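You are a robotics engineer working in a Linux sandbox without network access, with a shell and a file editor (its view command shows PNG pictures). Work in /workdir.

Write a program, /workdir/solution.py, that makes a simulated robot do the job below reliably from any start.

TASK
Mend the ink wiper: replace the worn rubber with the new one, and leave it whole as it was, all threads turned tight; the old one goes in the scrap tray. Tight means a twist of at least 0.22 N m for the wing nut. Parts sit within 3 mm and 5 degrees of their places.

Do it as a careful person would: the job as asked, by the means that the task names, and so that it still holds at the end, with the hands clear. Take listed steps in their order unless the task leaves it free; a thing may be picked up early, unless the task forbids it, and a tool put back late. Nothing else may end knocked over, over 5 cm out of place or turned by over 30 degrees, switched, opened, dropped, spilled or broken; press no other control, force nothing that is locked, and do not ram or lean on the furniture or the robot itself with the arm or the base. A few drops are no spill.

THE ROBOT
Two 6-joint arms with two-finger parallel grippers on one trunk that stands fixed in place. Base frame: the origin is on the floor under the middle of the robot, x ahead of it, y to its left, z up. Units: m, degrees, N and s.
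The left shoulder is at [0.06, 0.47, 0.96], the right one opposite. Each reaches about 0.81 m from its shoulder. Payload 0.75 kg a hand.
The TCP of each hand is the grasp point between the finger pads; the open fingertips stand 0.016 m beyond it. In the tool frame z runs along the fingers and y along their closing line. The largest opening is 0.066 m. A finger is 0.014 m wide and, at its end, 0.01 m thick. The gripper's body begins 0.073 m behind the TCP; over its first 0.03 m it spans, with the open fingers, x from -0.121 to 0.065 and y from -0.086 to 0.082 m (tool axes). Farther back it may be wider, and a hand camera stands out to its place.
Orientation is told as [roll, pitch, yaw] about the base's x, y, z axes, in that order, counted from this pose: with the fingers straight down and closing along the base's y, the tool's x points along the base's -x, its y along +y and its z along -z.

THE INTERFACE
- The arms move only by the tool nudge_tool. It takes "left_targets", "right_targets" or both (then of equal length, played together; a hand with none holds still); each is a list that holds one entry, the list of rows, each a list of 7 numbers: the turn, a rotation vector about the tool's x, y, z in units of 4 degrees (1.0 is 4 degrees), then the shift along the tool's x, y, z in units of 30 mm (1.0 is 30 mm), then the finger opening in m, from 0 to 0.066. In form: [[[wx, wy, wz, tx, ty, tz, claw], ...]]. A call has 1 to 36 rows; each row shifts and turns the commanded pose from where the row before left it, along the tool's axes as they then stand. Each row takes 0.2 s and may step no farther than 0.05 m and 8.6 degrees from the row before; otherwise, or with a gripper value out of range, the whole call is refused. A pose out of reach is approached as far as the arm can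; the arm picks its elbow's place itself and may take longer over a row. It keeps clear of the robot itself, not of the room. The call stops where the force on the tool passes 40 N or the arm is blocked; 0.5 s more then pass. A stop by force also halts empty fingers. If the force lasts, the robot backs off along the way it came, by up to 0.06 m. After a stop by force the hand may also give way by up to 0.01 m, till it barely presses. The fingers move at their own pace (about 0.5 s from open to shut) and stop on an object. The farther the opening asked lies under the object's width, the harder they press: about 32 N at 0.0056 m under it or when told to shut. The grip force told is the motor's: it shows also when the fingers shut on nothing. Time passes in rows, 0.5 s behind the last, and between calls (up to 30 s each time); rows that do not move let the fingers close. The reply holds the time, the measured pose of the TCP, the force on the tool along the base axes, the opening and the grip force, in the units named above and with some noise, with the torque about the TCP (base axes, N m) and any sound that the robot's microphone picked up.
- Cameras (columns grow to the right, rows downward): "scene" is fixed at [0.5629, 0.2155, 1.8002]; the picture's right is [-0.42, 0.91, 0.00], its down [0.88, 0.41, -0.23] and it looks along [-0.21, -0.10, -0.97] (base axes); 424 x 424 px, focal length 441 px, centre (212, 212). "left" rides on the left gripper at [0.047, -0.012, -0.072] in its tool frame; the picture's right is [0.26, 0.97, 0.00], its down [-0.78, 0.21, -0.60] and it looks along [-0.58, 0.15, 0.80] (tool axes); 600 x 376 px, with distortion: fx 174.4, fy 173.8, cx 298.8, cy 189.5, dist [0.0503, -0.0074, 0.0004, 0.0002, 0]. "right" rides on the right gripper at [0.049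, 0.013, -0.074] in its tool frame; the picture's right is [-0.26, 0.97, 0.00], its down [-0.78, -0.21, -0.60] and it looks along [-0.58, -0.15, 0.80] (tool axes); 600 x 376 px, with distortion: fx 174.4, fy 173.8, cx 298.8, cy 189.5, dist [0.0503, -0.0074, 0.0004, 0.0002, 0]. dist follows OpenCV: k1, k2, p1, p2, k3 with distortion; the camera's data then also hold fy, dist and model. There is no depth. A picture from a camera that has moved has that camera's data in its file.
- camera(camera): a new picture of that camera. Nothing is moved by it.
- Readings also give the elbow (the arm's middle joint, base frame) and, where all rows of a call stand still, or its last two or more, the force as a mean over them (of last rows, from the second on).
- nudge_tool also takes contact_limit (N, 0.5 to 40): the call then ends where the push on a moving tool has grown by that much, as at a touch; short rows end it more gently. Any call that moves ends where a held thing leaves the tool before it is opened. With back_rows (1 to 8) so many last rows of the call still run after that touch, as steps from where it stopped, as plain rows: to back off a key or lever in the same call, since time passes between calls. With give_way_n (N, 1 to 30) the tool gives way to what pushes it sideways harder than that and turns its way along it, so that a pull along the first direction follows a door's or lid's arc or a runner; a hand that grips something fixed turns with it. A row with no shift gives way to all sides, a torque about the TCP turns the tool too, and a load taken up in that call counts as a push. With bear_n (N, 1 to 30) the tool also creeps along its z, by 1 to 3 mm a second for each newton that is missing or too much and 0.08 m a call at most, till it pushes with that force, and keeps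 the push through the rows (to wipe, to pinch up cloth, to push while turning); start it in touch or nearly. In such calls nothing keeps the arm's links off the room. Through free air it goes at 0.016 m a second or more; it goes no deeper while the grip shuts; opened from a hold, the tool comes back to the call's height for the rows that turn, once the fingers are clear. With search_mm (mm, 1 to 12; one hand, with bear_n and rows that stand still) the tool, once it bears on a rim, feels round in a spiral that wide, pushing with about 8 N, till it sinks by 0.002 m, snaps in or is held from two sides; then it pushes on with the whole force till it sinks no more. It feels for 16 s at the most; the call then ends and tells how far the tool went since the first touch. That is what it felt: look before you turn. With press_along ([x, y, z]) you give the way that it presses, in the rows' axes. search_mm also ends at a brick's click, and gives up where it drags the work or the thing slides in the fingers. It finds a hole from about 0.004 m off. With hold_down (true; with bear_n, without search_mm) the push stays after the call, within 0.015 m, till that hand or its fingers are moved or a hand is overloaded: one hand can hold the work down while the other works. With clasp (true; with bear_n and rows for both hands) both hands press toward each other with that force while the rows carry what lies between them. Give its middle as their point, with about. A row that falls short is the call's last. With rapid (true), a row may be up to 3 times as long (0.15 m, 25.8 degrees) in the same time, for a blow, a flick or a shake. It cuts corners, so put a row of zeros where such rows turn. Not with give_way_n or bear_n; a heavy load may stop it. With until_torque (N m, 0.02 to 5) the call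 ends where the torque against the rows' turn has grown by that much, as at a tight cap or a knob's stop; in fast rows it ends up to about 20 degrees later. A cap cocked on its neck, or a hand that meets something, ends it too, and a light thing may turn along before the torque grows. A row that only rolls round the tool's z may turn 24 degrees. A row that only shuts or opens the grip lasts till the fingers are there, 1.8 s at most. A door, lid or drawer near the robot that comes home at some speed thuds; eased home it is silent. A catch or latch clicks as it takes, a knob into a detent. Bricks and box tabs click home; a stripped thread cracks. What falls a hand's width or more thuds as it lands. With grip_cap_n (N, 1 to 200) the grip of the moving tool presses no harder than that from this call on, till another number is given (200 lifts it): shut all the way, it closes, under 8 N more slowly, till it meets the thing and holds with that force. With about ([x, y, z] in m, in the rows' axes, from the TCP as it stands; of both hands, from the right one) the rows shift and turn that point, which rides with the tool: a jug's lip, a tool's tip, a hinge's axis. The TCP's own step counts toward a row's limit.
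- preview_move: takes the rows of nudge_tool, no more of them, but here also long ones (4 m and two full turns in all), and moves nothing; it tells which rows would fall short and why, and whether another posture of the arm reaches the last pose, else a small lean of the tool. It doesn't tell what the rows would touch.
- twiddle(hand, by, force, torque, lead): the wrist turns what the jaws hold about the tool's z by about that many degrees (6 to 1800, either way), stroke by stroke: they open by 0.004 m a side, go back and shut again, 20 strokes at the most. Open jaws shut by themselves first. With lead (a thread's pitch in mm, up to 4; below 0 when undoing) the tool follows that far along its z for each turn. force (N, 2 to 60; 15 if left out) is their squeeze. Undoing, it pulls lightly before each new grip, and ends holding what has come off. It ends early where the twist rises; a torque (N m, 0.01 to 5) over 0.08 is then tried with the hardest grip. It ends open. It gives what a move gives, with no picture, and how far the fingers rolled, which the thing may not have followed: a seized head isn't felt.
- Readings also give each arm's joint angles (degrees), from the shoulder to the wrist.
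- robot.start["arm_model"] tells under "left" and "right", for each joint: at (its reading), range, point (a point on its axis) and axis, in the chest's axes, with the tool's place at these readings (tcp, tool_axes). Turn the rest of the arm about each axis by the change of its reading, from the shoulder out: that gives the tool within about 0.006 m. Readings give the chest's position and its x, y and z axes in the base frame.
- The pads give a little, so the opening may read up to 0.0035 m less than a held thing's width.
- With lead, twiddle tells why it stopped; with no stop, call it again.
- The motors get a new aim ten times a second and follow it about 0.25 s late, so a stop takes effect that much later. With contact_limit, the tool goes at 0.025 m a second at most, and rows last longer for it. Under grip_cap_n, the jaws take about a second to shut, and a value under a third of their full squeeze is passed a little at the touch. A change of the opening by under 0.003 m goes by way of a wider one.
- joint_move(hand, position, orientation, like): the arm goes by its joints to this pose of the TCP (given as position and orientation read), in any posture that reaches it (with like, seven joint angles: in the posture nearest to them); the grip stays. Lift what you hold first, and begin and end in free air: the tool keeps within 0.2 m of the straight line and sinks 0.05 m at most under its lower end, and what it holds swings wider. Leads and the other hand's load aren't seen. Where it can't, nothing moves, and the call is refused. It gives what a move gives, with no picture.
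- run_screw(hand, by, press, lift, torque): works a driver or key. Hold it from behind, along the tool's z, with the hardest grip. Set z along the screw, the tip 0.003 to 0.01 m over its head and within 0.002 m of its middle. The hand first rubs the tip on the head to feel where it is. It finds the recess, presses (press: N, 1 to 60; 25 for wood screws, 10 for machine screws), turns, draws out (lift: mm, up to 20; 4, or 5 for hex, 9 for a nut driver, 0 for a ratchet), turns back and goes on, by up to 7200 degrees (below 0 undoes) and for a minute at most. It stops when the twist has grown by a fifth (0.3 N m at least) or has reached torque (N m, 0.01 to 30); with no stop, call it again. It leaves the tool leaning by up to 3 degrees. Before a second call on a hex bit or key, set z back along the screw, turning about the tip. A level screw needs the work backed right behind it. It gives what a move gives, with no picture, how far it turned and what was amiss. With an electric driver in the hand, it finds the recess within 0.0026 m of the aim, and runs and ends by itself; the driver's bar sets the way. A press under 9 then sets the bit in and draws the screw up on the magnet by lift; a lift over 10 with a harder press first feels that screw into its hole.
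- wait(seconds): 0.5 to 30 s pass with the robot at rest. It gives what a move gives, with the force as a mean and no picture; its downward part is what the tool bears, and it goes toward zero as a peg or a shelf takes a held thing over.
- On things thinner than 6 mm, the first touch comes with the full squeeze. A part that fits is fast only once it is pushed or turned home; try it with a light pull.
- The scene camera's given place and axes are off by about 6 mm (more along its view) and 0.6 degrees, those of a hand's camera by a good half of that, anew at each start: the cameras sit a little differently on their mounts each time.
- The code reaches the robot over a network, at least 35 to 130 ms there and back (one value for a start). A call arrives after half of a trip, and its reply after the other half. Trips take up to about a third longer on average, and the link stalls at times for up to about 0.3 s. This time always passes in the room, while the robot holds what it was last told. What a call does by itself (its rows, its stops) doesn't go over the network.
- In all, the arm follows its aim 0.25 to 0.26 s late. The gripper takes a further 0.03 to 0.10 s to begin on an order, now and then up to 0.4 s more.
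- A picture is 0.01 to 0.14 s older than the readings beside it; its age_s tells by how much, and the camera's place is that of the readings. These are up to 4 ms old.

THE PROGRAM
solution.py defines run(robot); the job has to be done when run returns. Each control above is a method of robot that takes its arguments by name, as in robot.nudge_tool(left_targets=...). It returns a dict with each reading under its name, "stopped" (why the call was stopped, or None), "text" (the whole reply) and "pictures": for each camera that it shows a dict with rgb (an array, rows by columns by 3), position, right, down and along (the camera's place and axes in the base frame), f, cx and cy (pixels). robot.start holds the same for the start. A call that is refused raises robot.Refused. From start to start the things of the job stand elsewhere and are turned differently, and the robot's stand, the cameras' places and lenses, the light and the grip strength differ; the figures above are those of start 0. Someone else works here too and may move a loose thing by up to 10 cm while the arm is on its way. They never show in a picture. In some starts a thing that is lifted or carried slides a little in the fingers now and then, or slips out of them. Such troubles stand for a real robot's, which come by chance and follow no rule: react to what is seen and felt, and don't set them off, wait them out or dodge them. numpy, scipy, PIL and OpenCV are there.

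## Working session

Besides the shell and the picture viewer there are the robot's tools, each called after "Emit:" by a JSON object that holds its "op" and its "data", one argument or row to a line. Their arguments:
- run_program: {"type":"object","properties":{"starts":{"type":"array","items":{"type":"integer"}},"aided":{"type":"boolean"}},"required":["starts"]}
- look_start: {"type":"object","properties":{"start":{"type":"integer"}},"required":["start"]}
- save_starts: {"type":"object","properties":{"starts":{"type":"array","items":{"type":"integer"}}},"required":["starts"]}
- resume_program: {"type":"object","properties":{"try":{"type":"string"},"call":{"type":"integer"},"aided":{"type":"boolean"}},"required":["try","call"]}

Start 0 reads:
t: 0.0
left_position: [0.3118, 0.1666, 1.0557]
left_orientation: [0.5, 0.5, -0.2]
left_wrist_force: [0.0, -0.6, 0.0]
left_torque: [-0.01, -0.06, 0.0]
left_width: 0.0658
left_gripper_force: 0.0
left_joint angles: [50.3, 7.3, 0.0, 81.7, 0.1, 91.7, 50.0]
left_elbow: [0.1242, 0.3969, 1.2493]
right_position: [0.2773, -0.0792, 1.0548]
right_orientation: [-0.8, 0.3, 0.1]
right_wrist_force: [-0.4, -0.5, -0.2]
right_torque: [0.03, 0.0, -0.03]
right_width: 0.0658
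right_gripper_force: 0.1
right_joint angles: [61.0, 18.5, 0.0, 65.9, -0.1, 96.4, 60.8]
right_elbow: [0.1353, -0.34, 1.2261]
chest position: [-0.0, -0.0, 0.9599]
chest axes: [[1.0, -0.0002, 0.0], [0.0002, 1.0, 0.0], [0.0, 0.0, 1.0]]
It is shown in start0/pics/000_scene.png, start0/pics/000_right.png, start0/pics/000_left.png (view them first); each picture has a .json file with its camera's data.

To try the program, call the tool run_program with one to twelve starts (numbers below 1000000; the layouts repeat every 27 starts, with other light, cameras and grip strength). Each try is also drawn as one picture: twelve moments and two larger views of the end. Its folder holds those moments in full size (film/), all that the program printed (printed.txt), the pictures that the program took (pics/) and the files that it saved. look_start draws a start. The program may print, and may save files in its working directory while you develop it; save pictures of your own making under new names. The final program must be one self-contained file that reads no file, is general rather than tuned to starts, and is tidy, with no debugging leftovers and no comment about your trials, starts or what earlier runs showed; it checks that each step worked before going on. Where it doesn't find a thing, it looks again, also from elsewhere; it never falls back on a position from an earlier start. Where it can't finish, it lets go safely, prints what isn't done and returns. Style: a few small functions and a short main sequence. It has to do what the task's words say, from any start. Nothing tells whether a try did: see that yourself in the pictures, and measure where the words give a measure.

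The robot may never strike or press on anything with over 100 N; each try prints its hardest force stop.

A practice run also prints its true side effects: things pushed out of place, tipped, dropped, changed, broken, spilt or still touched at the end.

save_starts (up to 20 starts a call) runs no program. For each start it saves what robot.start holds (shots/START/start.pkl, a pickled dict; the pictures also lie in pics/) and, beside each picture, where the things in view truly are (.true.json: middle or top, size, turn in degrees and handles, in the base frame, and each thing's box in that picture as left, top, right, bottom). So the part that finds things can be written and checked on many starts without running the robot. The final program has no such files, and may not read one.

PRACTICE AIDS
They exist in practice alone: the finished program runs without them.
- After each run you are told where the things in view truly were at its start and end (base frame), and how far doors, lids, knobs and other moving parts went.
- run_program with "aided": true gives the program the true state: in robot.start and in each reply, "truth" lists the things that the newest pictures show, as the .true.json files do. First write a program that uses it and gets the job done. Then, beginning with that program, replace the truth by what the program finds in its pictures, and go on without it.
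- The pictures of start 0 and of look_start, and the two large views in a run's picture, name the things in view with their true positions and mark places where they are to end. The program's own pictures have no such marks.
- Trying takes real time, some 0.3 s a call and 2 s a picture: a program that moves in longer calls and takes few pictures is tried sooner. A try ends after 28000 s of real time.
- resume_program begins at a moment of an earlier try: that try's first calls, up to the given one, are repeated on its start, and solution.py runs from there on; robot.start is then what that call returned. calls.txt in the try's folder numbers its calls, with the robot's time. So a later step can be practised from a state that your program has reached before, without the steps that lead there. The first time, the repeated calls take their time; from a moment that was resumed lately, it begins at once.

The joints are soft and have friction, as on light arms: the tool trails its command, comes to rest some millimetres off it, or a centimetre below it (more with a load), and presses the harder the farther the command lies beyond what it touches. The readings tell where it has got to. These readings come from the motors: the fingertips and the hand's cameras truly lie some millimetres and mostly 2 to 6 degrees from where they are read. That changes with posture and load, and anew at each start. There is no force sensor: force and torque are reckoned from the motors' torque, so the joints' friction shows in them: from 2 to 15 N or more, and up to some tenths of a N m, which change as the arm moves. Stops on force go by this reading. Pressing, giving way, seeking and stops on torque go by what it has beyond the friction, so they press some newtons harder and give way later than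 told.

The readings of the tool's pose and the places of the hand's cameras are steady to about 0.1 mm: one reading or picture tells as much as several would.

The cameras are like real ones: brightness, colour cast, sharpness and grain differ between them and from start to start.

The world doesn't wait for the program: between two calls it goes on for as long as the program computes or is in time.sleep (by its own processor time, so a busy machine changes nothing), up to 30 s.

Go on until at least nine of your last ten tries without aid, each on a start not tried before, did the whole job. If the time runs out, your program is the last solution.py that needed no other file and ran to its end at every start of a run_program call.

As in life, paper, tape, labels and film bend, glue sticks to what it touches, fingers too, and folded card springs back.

```bash
cd /workdir; ls -laR . | head -50; cat start0/pics/*.json; nproc; free -g; python3 -c "import numpy, scipy, cv2, PIL; print(numpy.__version__, scipy.__version__, cv2.__version__)"; pip list 2>/dev/null
```

```text
.:
total 16
drwxr-xr-x  4 agent agent 4096 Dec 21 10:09 .
drwxr-xr-x 22 root  root  4096 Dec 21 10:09 ..
drwxr-xr-x  2 agent agent 4096 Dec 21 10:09 pics
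drwxr-xr-x  3 agent agent 4096 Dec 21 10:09 start0

./pics:
total 8
drwxr-xr-x 2 agent agent 4096 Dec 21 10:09 .
drwxr-xr-x 4 agent agent 4096 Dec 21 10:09 ..

./start0:
total 12
drwxr-xr-x 3 agent agent 4096 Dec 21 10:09 .
drwxr-xr-x 4 agent agent 4096 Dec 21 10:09 ..
drwxr-xr-x 2 agent agent 4096 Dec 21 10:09 pics

./start0/pics:
total 928
drwxr-xr-x 2 agent agent   4096 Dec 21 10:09 .
drwxr-xr-x 3 agent agent   4096 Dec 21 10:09 ..
-rw-r--r-- 1 agent agent    274 Jan  1  1970 000_left.json
-rw-r--r-- 1 agent agent 325410 Jan  1  1970 000_left.png
-rw-r--r-- 1 agent agent    278 Jan  1  1970 000_right.json
-rw-r--r-- 1 agent agent 316501 Jan  1  1970 000_right.png
-rw-r--r-- 1 agent agent    198 Jan  1  1970 000_scene.json
-rw-r--r-- 1 agent agent 279870 Jan  1  1970 000_scene.png
{"position": [0.2661, 0.1529, 1.1273], "right": [-0.2539, 0.9672, 0.0103], "down": [0.7811, 0.1988, 0.5919], "along": [0.5703, 0.1583, -0.806], "f": 174.4, "cx": 298.8, "cy": 189.5, "fy": 173.8, "dist": [0.0503, -0.0074, 0.0004, 0.0002, 0], "model": "radial", "age_s": 0.05}{"position": [0.2298, -0.0656, 1.1292], "right": [0.2529, 0.9674, -0.0156], "down": [0.7792, -0.1941, 0.596], "along": [0.5736, -0.1628, -0.8028], "f": 174.4, "cx": 298.8, "cy": 189.5, "fy": 173.8, "dist": [0.0503, -0.0074, 0.0004, 0.0002, 0], "model": "radial", "age_s": 0.025}{"position": [0.5629, 0.2155, 1.8002], "right": [-0.4188, 0.9081, 0.0], "down": [0.8838, 0.4076, -0.2296], "along": [-0.2085, -0.0962, -0.9733], "f": 441.3, "cx": 212.0, "cy": 212.0, "age_s": 0.089}2
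               total        used        free      shared  buff/cache   available
Mem:               3           0           3           0           0           3
Swap:              0           0           0
2.3.5 1.16.1 4.12.0
```

View /workdir/start0/pics/000_scene.png

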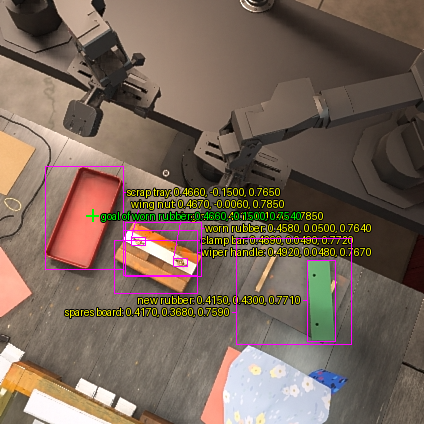

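View /workdir/start0/pics/000_right.png

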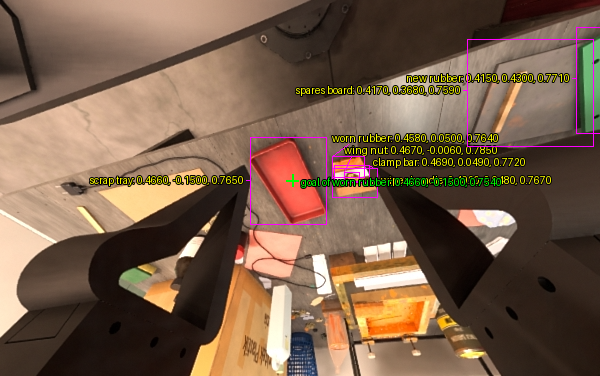

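View /workdir/start0/pics/000_left.png

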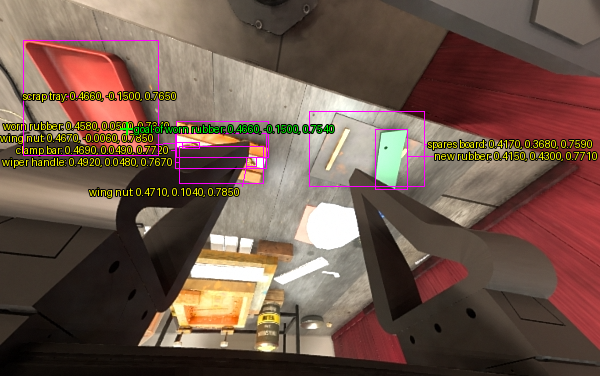

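Emit:
{"op": "save_starts", "data": {
  "starts": [0,1,2,3,4,5,6,7,8,9,10,11,12,13,14,15,16,17,18,19]
}}

```text
shots/0: start.pkl, pics/000_scene.true.json, pics/000_right.true.json, pics/000_left.true.json
shots/1: start.pkl, pics/000_scene.true.json, pics/000_right.true.json, pics/000_left.true.json
shots/2: start.pkl, pics/000_scene.true.json, pics/000_right.true.json, pics/000_left.true.json
shots/3: start.pkl, pics/000_scene.true.json, pics/000_right.true.json, pics/000_left.true.json
shots/4: start.pkl, pics/000_scene.true.json, pics/000_right.true.json, pics/000_left.true.json
shots/5: start.pkl, pics/000_scene.true.json, pics/000_right.true.json, pics/000_left.true.json
shots/6: start.pkl, pics/000_scene.true.json, pics/000_right.true.json, pics/000_left.true.json
shots/7: start.pkl, pics/000_scene.true.json, pics/000_right.true.json, pics/000_left.true.json
shots/8: start.pkl, pics/000_scene.true.json, pics/000_right.true.json, pics/000_left.true.json
shots/9: start.pkl, pics/000_scene.true.json, pics/000_right.true.json, pics/000_left.true.json
shots/10: start.pkl, pics/000_scene.true.json, pics/000_right.true.json, pics/000_left.true.json
shots/11: start.pkl, pics/000_scene.true.json, pics/000_right.true.json, pics/000_left.true.json
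shots/12: start.pkl, pics/000_scene.true.json, pics/000_right.true.json, pics/000_left.true.json
shots/13: start.pkl, pics/000_scene.true.json, pics/000_right.true.json, pics/000_left.true.json
shots/14: start.pkl, pics/000_scene.true.json, pics/000_right.true.json, pics/000_left.true.json
shots/15: start.pkl, pics/000_scene.true.json, pics/000_right.true.json, pics/000_left.true.json
shots/16: start.pkl, pics/000_scene.true.json, pics/000_right.true.json, pics/000_left.true.json
shots/17: start.pkl, pics/000_scene.true.json, pics/000_right.true.json, pics/000_left.true.json
shots/18: start.pkl, pics/000_scene.true.json, pics/000_right.true.json, pics/000_left.true.json
shots/19: start.pkl, pics/000_scene.true.json, pics/000_right.true.json, pics/000_left.true.json
```

Emit:
{"op": "save_starts", "data": {
  "starts": [20,21,22,23,24,25,26]
}}

```text
shots/20: start.pkl, pics/000_scene.true.json, pics/000_right.true.json, pics/000_left.true.json
shots/21: start.pkl, pics/000_scene.true.json, pics/000_right.true.json, pics/000_left.true.json
shots/22: start.pkl, pics/000_scene.true.json, pics/000_right.true.json, pics/000_left.true.json
shots/23: start.pkl, pics/000_scene.true.json, pics/000_right.true.json, pics/000_left.true.json
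shots/24: start.pkl, pics/000_scene.true.json, pics/000_right.true.json, pics/000_left.true.json
shots/25: start.pkl, pics/000_scene.true.json, pics/000_right.true.json, pics/000_left.true.json
shots/26: start.pkl, pics/000_scene.true.json, pics/000_right.true.json, pics/000_left.true.json
```

```bash
cd /workdir; cat shots/0/pics/000_scene.true.json; echo; ls shots/0/pics; python3 -c "
import pickle,pprint
d=pickle.load(open('shots/0/start.pkl','rb'))
for k,v in d.items():
    if k=='pictures':
        for c,p in v.items(): print(c,{a:(b if a!='rgb' else b.shape) for a,b in p.items()})
    else: print(k, repr(v))
"
```

```text
{"time_s": 0.0, "things": [{"name": "wiper handle", "centre": [0.492, 0.048, 0.767], "size": [0.18, 0.075, 0.033], "yaw": -92.0, "tilt": 0, "foot_top_z": [0.75, 0.783], "box": [114, 240, 197, 293]}, {"name": "new rubber", "centre": [0.415, 0.43, 0.771], "size": [0.18, 0.05, 0.008], "yaw": -156.0, "tilt": 8, "foot_top_z": [0.758, 0.784], "box": [307, 260, 335, 341]}, {"name": "clamp bar", "centre": [0.469, 0.049, 0.772], "size": [0.18, 0.026, 0.008], "yaw": -92.0, "tilt": 0, "foot_top_z": [0.768, 0.776], "box": [123, 230, 197, 275]}, {"name": "wing nut", "centre": [0.471, 0.104, 0.785], "size": [0.034, 0.015, 0.019], "yaw": -92.0, "tilt": 0, "foot_top_z": [0.776, 0.795], "box": [173, 258, 187, 266]}, {"name": "wing nut", "centre": [0.467, -0.006, 0.785], "size": [0.034, 0.015, 0.019], "yaw": -92.0, "tilt": 0, "foot_top_z": [0.776, 0.795], "box": [131, 237, 145, 245]}, {"name": "worn rubber", "centre": [0.458, 0.05, 0.764], "size": [0.18, 0.05, 0.008], "yaw": -92.0, "tilt": 0, "foot_top_z": [0.76, 0.768], "box": [125, 222, 201, 276]}, {"name": "tray", "top": [0.466, -0.15, 0.754], "size": [0.104, 0.224], "yaw": -83.0}, {"name": "scrap tray", "centre":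 [0.466, -0.15, 0.765], "size": [0.11, 0.23, 0.03], "yaw": -83.0, "tilt": 0, "foot_top_z": [0.75, 0.78], "box": [45, 166, 123, 269]}, {"name": "spares board", "centre": [0.417, 0.368, 0.759], "size": [0.22, 0.16, 0.018], "yaw": -93.0, "tilt": 0, "foot_top_z": [0.75, 0.768], "box": [236, 238, 351, 344]}]}
000_left.json
000_left.png
000_left.true.json
000_right.json
000_right.png
000_right.true.json
000_scene.json
000_scene.png
000_scene.true.json
stopped None
text 't: 0.0\nleft_position: [0.3118, 0.1666, 1.0557]\nleft_orientation: [0.5, 0.5, -0.2]\nleft_wrist_force: [0.0, -0.6, 0.0]\nleft_torque: [-0.01, -0.06, 0.0]\nleft_width: 0.0658\nleft_gripper_force: 0.0\nleft_joint angles: [50.3, 7.3, 0.0, 81.7, 0.1, 91.7, 50.0]\nleft_elbow: [0.1242, 0.3969, 1.2493]\nright_position: [0.2773, -0.0792, 1.0548]\nright_orientation: [-0.8, 0.3, 0.1]\nright_wrist_force: [-0.4, -0.5, -0.2]\nright_torque: [0.03, 0.0, -0.03]\nright_width: 0.0658\nright_gripper_force: 0.1\nright_joint angles: [61.0, 18.5, 0.0, 65.9, -0.1, 96.4, 60.8]\nright_elbow: [0.1353, -0.34, 1.2261]\nchest position: [-0.0, -0.0, 0.9599]\nchest axes: [[1.0, -0.0002, 0.0], [0.0002, 1.0, 0.0], [0.0, 0.0, 1.0]]'
t 0.0
left_position [0.3118, 0.1666, 1.0557]
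left_orientation [0.5, 0.5, -0.2]
left_wrist_force [0.0, -0.6, 0.0]
left_torque [-0.01, -0.06, 0.0]
left_width 0.0658
left_gripper_force 0.0
left_joint angles [50.3, 7.3, 0.0, 81.7, 0.1, 91.7, 50.0]
left_elbow [0.1242, 0.3969, 1.2493]
right_position [0.2773, -0.0792, 1.0548]
right_orientation [-0.8, 0.3, 0.1]
right_wrist_force [-0.4, -0.5, -0.2]
right_torque [0.03, 0.0, -0.03]
right_width 0.0658
right_gripper_force 0.1
right_joint angles [61.0, 18.5, 0.0, 65.9, -0.1, 96.4, 60.8]
right_elbow [0.1353, -0.34, 1.2261]
chest position [-0.0, -0.0, 0.9599]
chest axes [[1.0, -0.0002, 0.0], [0.0002, 1.0, 0.0], [0.0, 0.0, 1.0]]
scene {'position': array([0.5629, 0.2155, 1.8002]), 'right': array([-0.4188,  0.9081,  0.    ]), 'down': array([ 0.8838,  0.4076, -0.2296]), 'along': array([-0.2085, -0.0962, -0.9733]), 'f': 441.3, 'cx': 212.0, 'cy': 212.0, 'age_s': 0.089, 'rgb': (424, 424, 3)}
right {'position': array([ 0.2298, -0.0656,  1.1292]), 'right': array([ 0.2529,  0.9674, -0.0156]), 'down': array([ 0.7792, -0.1941,  0.596 ]), 'along': array([ 0.5736, -0.1628, -0.8028]), 'f': 174.4, 'cx': 298.8, 'cy': 189.5, 'fy': 173.8, 'dist': array([ 0.0503, -0.0074,  0.0004,  0.0002,  0.    ]), 'model': 'radial', 'age_s': 0.025, 'rgb': (376, 600, 3)}
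left {'position': array([0.2661, 0.1529, 1.1273]), 'right': array([-0.2539,  0.9672,  0.0103]), 'down': array([0.7811, 0.1988, 0.5919]), 'along': array([ 0.5703,  0.1583, -0.806 ]), 'f': 174.4, 'cx': 298.8, 'cy': 189.5, 'fy': 173.8, 'dist': array([ 0.0503, -0.0074,  0.0004,  0.0002,  0.    ]), 'model': 'radial', 'age_s': 0.05, 'rgb': (376, 600, 3)}
arm_model {'left': {'at': [50.28, 7.25, 0.0, 81.75, 0.08, 91.75, 50.03], 'range': [[-175.0, 175.0], [-104.0, 70.0], [0.0, 0.0], [2.0, 178.0], [-175.0, 175.0], [-105.0, 126.0], [-175.0, 175.0]], 'point': [[0.06, 0.47, -0.048], [0.06, 0.47, 0.0], [0.06, 0.47, 0.0], [0.1219, 0.3954, 0.2901], [0.2497, 0.2416, 0.2936], [0.3136, 0.1647, 0.2953], [0.3127, 0.1657, 0.1906]], 'axis': [[0.0, 0.0, -1.0], [0.7691, 0.6391, 0.0], [0.0, 0.0, 0.0], [0.7691, 0.6391, 0.0], [-0.639, 0.769, -0.0175], [0.7691, 0.6391, -0.0014], [0.0093, -0.0091, 0.9999]], 'slides': [False, False, False, False, False, False, False], 'tcp': [0.3119, 0.1666, 0.0956], 'tool_axes': [[-1.0, 0.0035, 0.0086], [0.0035, 1.0, 0.009], [-0.0085, 0.0091, -0.9999]]}, 'right': {'at': [60.97, 18.53, 0.0, 65.94, -0.13, 96.41, 60.81], 'range': [[-175.0, 175.0], [-104.0, 70.0], [0.0, 0.0], [2.0, 178.0], [-175.0, 175.0], [-105.0, 126.0], [-175.0, 175.0]], 'point': [[0.06, -0.47, -0.0481], [0.06, -0.47, 0.0], [0.06, -0.47, 0.0], [0.1337, -0.3373, 0.2655], [0.2303, -0.1632, 0.2848], [0.2786, -0.0762, 0.2944], [0.278, -0.0777, 0.1897]], 'axis': [[0.0, 0.0, 1.0], [-0.8744, 0.4852, 0.0], [0.0, 0.0, 0.0], [-0.8744, 0.4852, 0.0], [0.483, 0.8703, 0.0964], [-0.8743, 0.4854, -0.0022], [-0.0055, -0.0145, -0.9999]], 'slides': [False, False, False, False, False, False, False], 'tcp': [0.2775, -0.0791, 0.0947], 'tool_axes': [[-1.0, -0.0018, 0.0047], [-0.0019, 0.9999, -0.0145], [-0.0047, -0.0145, -0.9999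]]}}
```

```bash
cd /workdir; mkdir -p dev; python3 -c "
import pickle,numpy as np,cv2
ims=[]
for s in range(27):
    d=pickle.load(open(f'shots/{s}/start.pkl','rb'))
    im=d['pictures']['scene']['rgb'][:,:,::-1].copy()
    print(s,im.shape,d['pictures']['scene']['position'],d['pictures']['scene']['f'],d['left_position'],d['right_position'],d['chest position'])
    im=cv2.resize(im,(424,424))
    cv2.putText(im,str(s),(5,25),0,0.8,(0,255,255),2)
    ims.append(im)
ims.append(ims[0]*0)
for k in range(3):
    sub=ims[k*9:k*9+9]
    cv2.imwrite(f'dev/m{k}.png',np.vstack([np.hstack(sub[i*3:i*3+3]) for i in range(3)]))
"
```

```text
0 (424, 424, 3) [0.5629 0.2155 1.8002] 441.3 [0.3118, 0.1666, 1.0557] [0.2773, -0.0792, 1.0548] [-0.0, -0.0, 0.9599]
1 (424, 424, 3) [ 0.1663 -0.0463  1.7879] 435.3 [0.3145, 0.16, 1.066] [0.3934, -0.1365, 0.9652] [-0.0001, -0.0002, 0.9598]
2 (424, 424, 3) [ 0.515  -0.0575  1.7065] 492.2 [0.3051, 0.1793, 1.0826] [0.271, -0.099, 1.0657] [0.0001, 0.0, 0.9601]
3 (424, 424, 3) [ 0.6879 -0.0246  2.1048] 582.5 [0.3864, 0.23, 0.9866] [0.2805, -0.0665, 1.0462] [-0.0, -0.0001, 0.9599]
4 (424, 424, 3) [0.6351 0.1486 1.7198] 565.2 [0.3073, 0.1762, 1.0835] [0.3263, -0.1341, 0.9949] [-0.0, 0.0001, 0.9601]
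5 (424, 424, 3) [0.2504 0.1605 1.7578] 582.5 [0.4545, 0.3808, 0.9987] [0.2757, -0.0836, 1.0882] [-0.0001, -0.0003, 0.96]
6 (424, 424, 3) [0.6063 0.0855 1.7502] 483.2 [0.4153, 0.2323, 0.9968] [0.3252, -0.1371, 1.0513] [-0.0001, -0.0, 0.96]
7 (424, 424, 3) [0.727  0.1017 1.7358] 556.1 [0.3405, 0.2428, 1.0618] [0.3387, -0.0971, 1.0151] [0.0, -0.0, 0.96]
8 (424, 424, 3) [0.2771 0.1418 1.7952] 438.8 [0.3284, 0.1281, 1.0243] [0.352, -0.224, 1.0003] [-0.0, -0.0001, 0.9598]
9 (424, 424, 3) [ 0.3357 -0.142   1.7405] 505.7 [0.3054, 0.1788, 1.0888] [0.3277, -0.1309, 1.0068] [-0.0, 0.0, 0.96]
10 (424, 424, 3) [0.2451 0.0656 1.7607] 529.2 [0.3733, 0.3881, 0.9962] [0.2869, 0.0254, 0.9638] [-0.0, 0.0001, 0.96]
11 (424, 424, 3) [ 0.5234 -0.0578  1.7682] 381.2 [0.2965, 0.1924, 1.0915] [0.278, -0.0764, 1.0742] [0.0001, 0.0, 0.9599]
12 (424, 424, 3) [-0.0118 -0.1721  1.7479] 488.8 [0.2801, 0.0704, 1.0456] [0.3531, -0.222, 1.0607] [-0.0001, 0.0001, 0.9599]
13 (424, 424, 3) [0.6896 0.1595 1.7735] 483.8 [0.3735, 0.2946, 1.0584] [0.2829, -0.0536, 1.0412] [-0.0001, -0.0001, 0.9598]
14 (424, 424, 3) [0.4877 0.0127 1.7991] 453.9 [0.2644, 0.1164, 1.0842] [0.3759, -0.1806, 1.0045] [0.0001, -0.0, 0.9599]
15 (424, 424, 3) [0.5028 0.1509 1.7745] 492.9 [0.3298, 0.1267, 1.0128] [0.3617, -0.2086, 1.0297] [-0.0002, 0.0, 0.96]
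16 (424, 424, 3) [0.5074 0.1324 1.7767] 514.5 [0.2598, 0.1271, 1.0929] [0.3256, -0.1343, 0.9985] [0.0001, 0.0001, 0.96]
17 (424, 424, 3) [0.4579 0.3927 1.7932] 477.8 [0.3667, 0.3225, 1.0708] [0.2873, -0.0272, 1.0506] [-0.0001, 0.0001, 0.9599]
18 (424, 424, 3) [ 0.6917 -0.0586  2.0903] 582.5 [0.3428, 0.0821, 0.9653] [0.34, -0.2419, 1.0942] [0.0001, 0.0, 0.9603]
19 (424, 424, 3) [ 0.4426 -0.1129  2.1357] 582.5 [0.3064, 0.177, 1.0694] [0.3423, -0.0803, 0.9648] [-0.0002, -0.0001, 0.9599]
20 (424, 424, 3) [ 0.3007 -0.0647  1.7896] 515.6 [0.3407, 0.2423, 1.0955] [0.3446, -0.0705, 0.9644] [-0.0001, 0.0002, 0.9601]
21 (424, 424, 3) [0.6272 0.0911 1.7748] 495.9 [0.3433, 0.0777, 0.9652] [0.3417, -0.24, 1.0539] [0.0001, -0.0002, 0.96]
22 (424, 424, 3) [ 0.5629 -0.2482  1.754 ] 442.7 [0.3603, 0.2121, 1.0597] [0.3372, -0.1039, 1.0295] [-0.0002, -0.0, 0.96]
23 (424, 424, 3) [ 0.6228 -0.2496  1.7415] 488.9 [0.348, 0.0539, 1.0202] [0.3488, -0.2292, 1.0579] [-0.0001, -0.0001, 0.9597]
24 (424, 424, 3) [ 0.5218 -0.1366  1.7535] 448.1 [0.3696, 0.1946, 1.0157] [0.3476, -0.0575, 1.0298] [-0.0, 0.0, 0.9599]
25 (424, 424, 3) [ 0.0813 -0.2326  2.0419] 582.5 [0.3981, 0.2529, 1.0207] [0.2808, -0.0659, 1.0441] [0.0001, 0.0001, 0.96]
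26 (424, 424, 3) [0.5198 0.1588 1.6993] 466.3 [0.3476, 0.0554, 0.9645] [0.3455, -0.2342, 1.0192] [0.0, -0.0001, 0.96]
```

View /workdir/dev/m0.png

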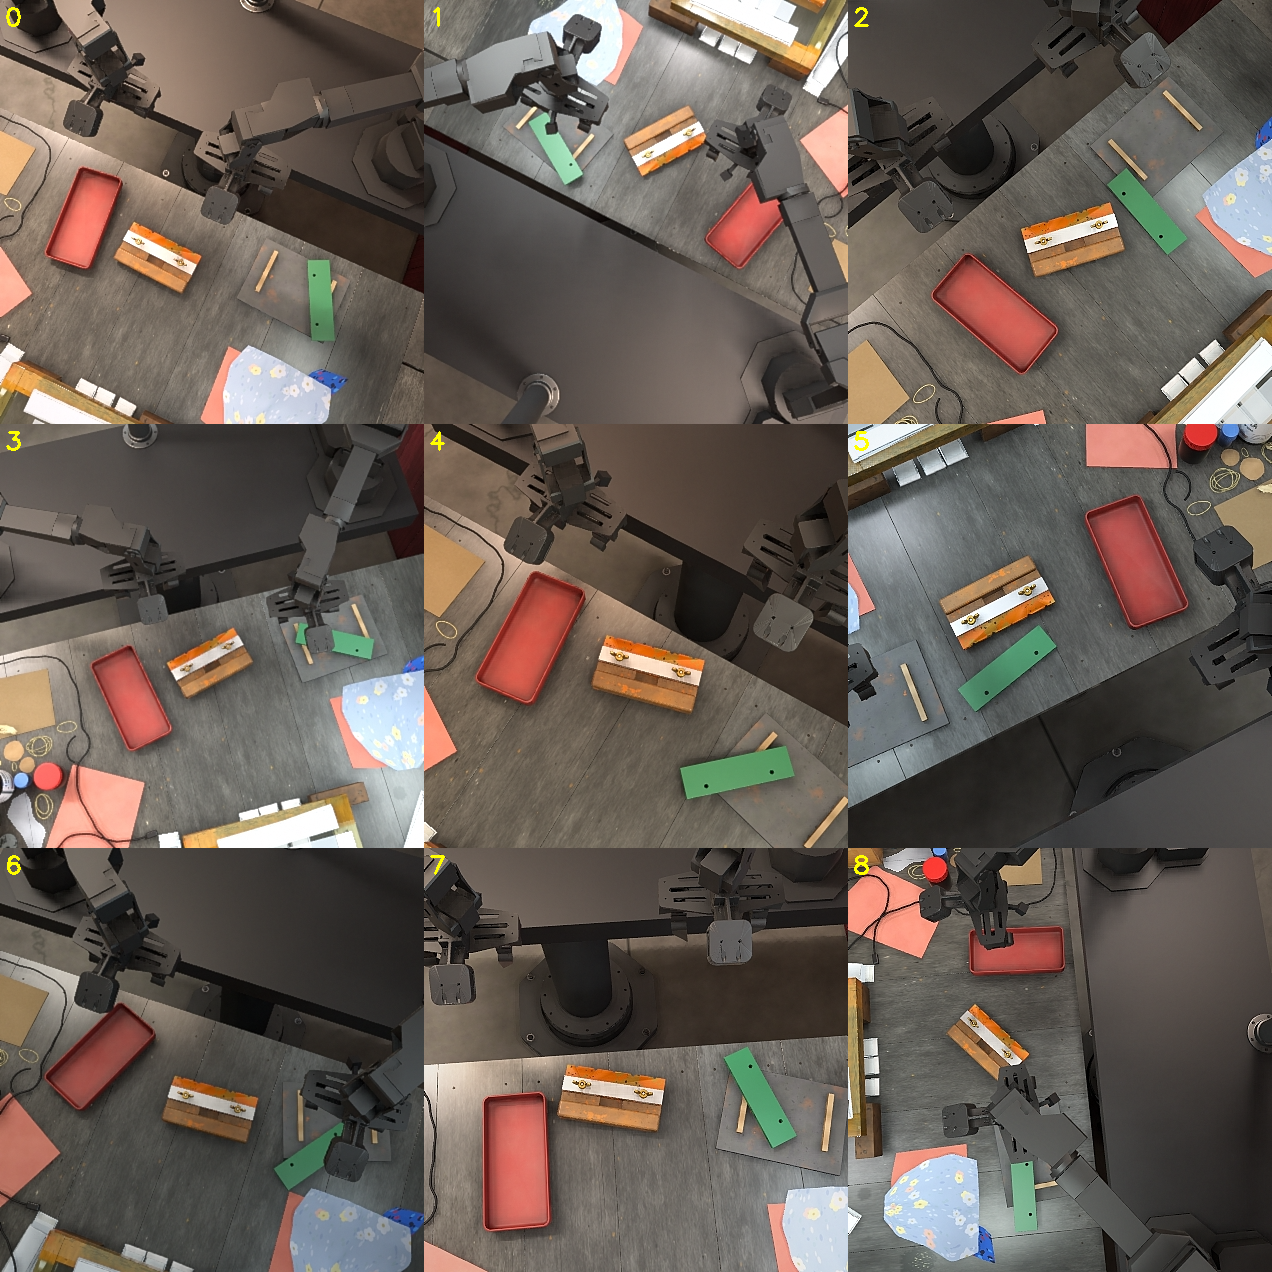

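View /workdir/dev/m1.png

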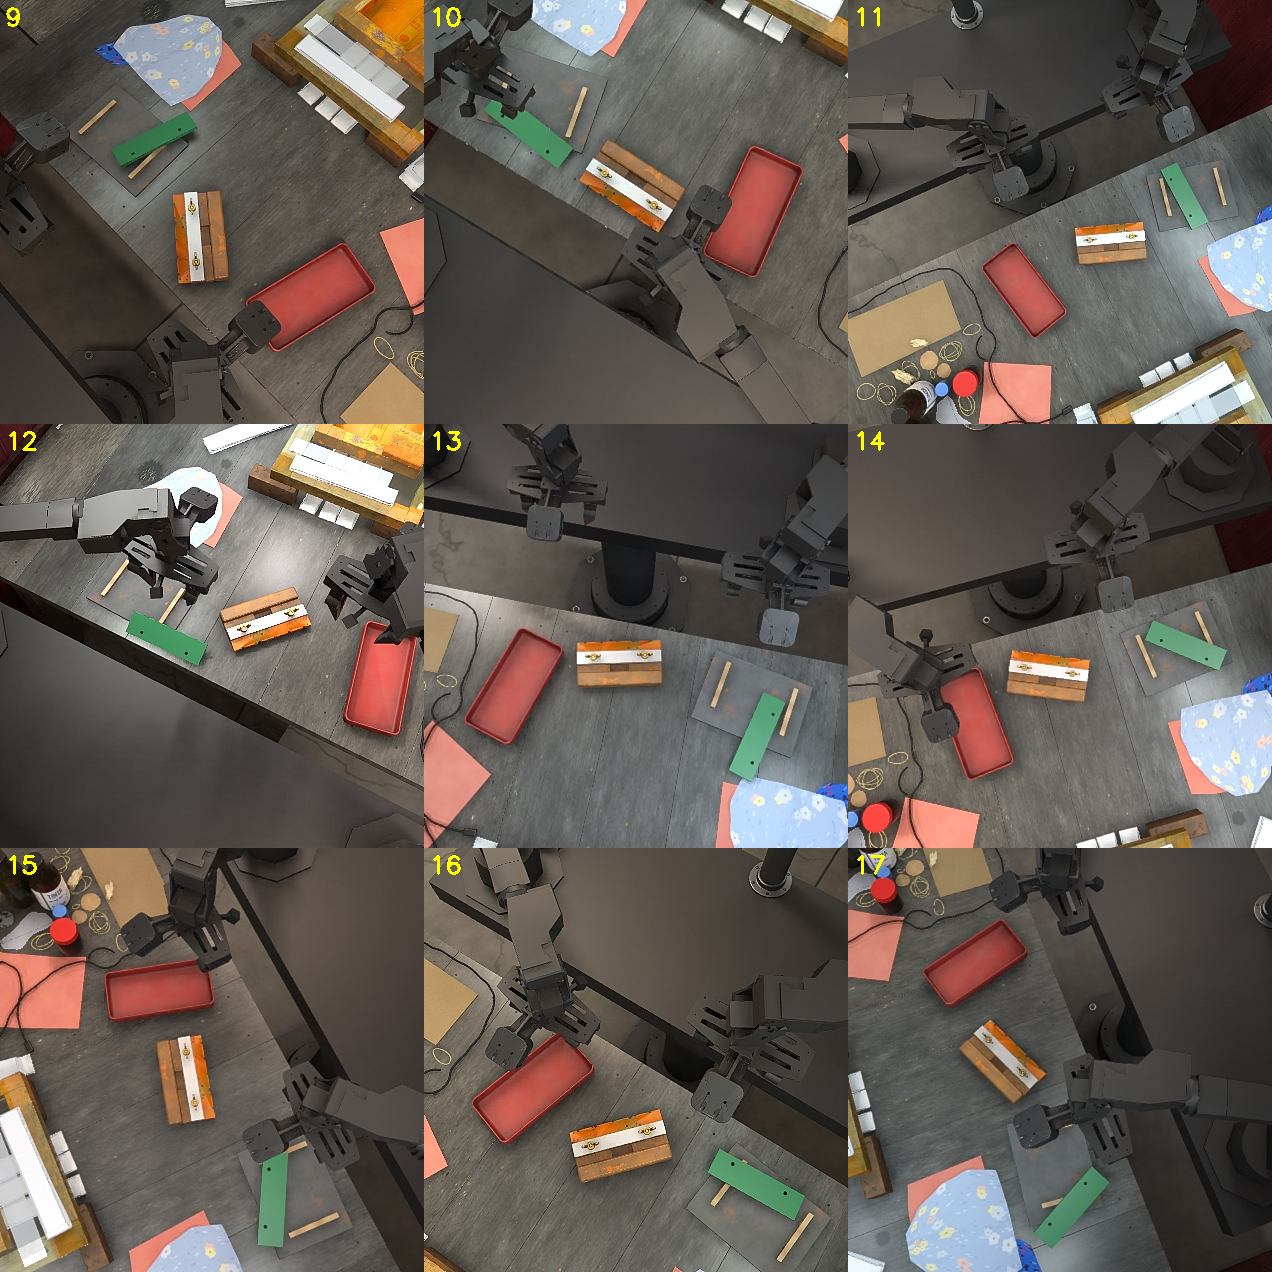

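View /workdir/dev/m2.png

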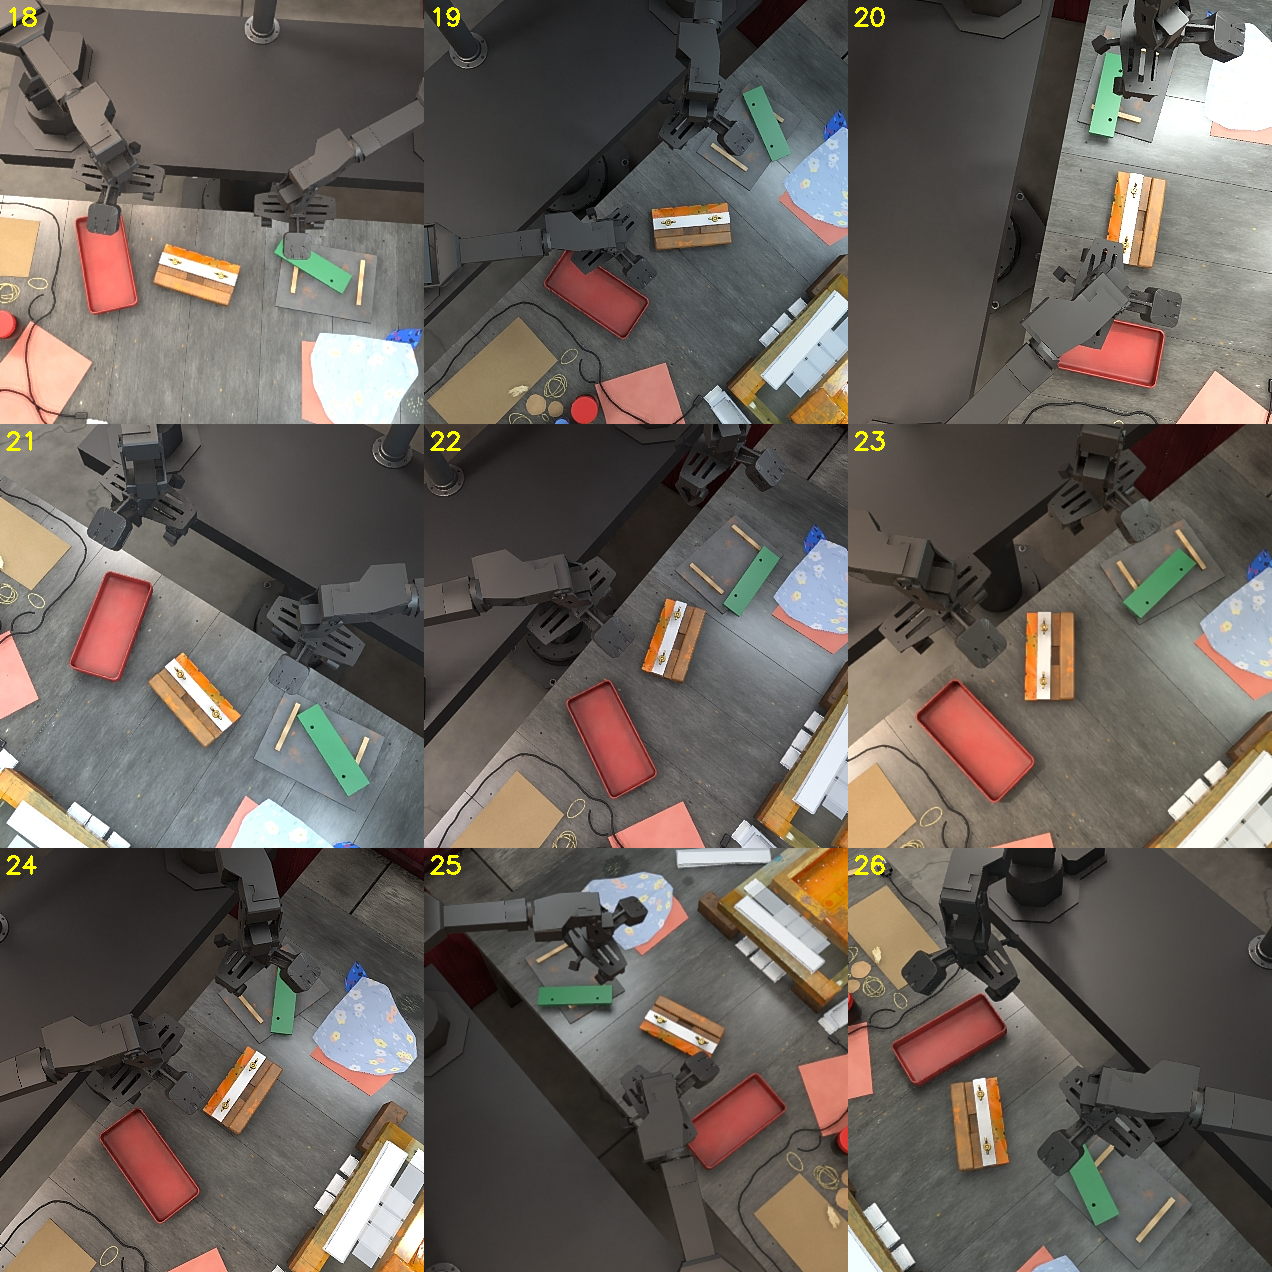

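```bash
cd /workdir; python3 -c "
import json
for s in range(27):
    T={}
    for c in ['scene','left','right']:
        for t in json.load(open(f'shots/{s}/pics/000_{c}.true.json'))['things']:
            T[(t['name'],tuple(t.get('centre',t.get('top'))))]=t
    print(s,' | '.join(f\"{k[0][:9]} {k[1][0]:.3f},{k[1][1]:.3f},{k[1][2]:.3f} {t['yaw']:.0f}\"+(f\" t{t['tilt']}\" if t.get('tilt') else '') for k,t in sorted(T.items()) if k[0] in ('clamp bar','new rubber','scrap tray','spares board')), [ (k[0],t['size']) for k,t in T.items() if k[0] not in ('clamp bar','new rubber','scrap tray','spares board','tray','wing nut','worn rubber','wiper handle')])
    if s==0: S={}
    for k,t in T.items(): S.setdefault(k[0],set()).add(tuple(t['size']))
print(S)
"
```

```text
0 clamp bar 0.469,0.049,0.772 -92 | new rubbe 0.415,0.430,0.771 -156 t8 | scrap tra 0.466,-0.150,0.765 -83 | spares bo 0.417,0.368,0.759 -93 []Traceback (most recent call last):
  File "<string>", line 8, in <module>
    print(s,' | '.join(f"{k[0][:9]} {k[1][0]:.3f},{k[1][1]:.3f},{k[1][2]:.3f} {t['yaw']:.0f}"+(f" t{t['tilt']}" if t.get('tilt') else '') for k,t in sorted(T.items()) if k[0] in ('clamp bar','new rubber','scrap tray','spares board')), [ (k[0],t['size']) for k,t in T.items() if k[0] not in ('clamp bar','new rubber','scrap tray','spares board','tray','wing nut','worn rubber','wiper handle')])
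                                                                                                                                                                                                                                                   ~^^^^^^^^
KeyError: 'size'
```

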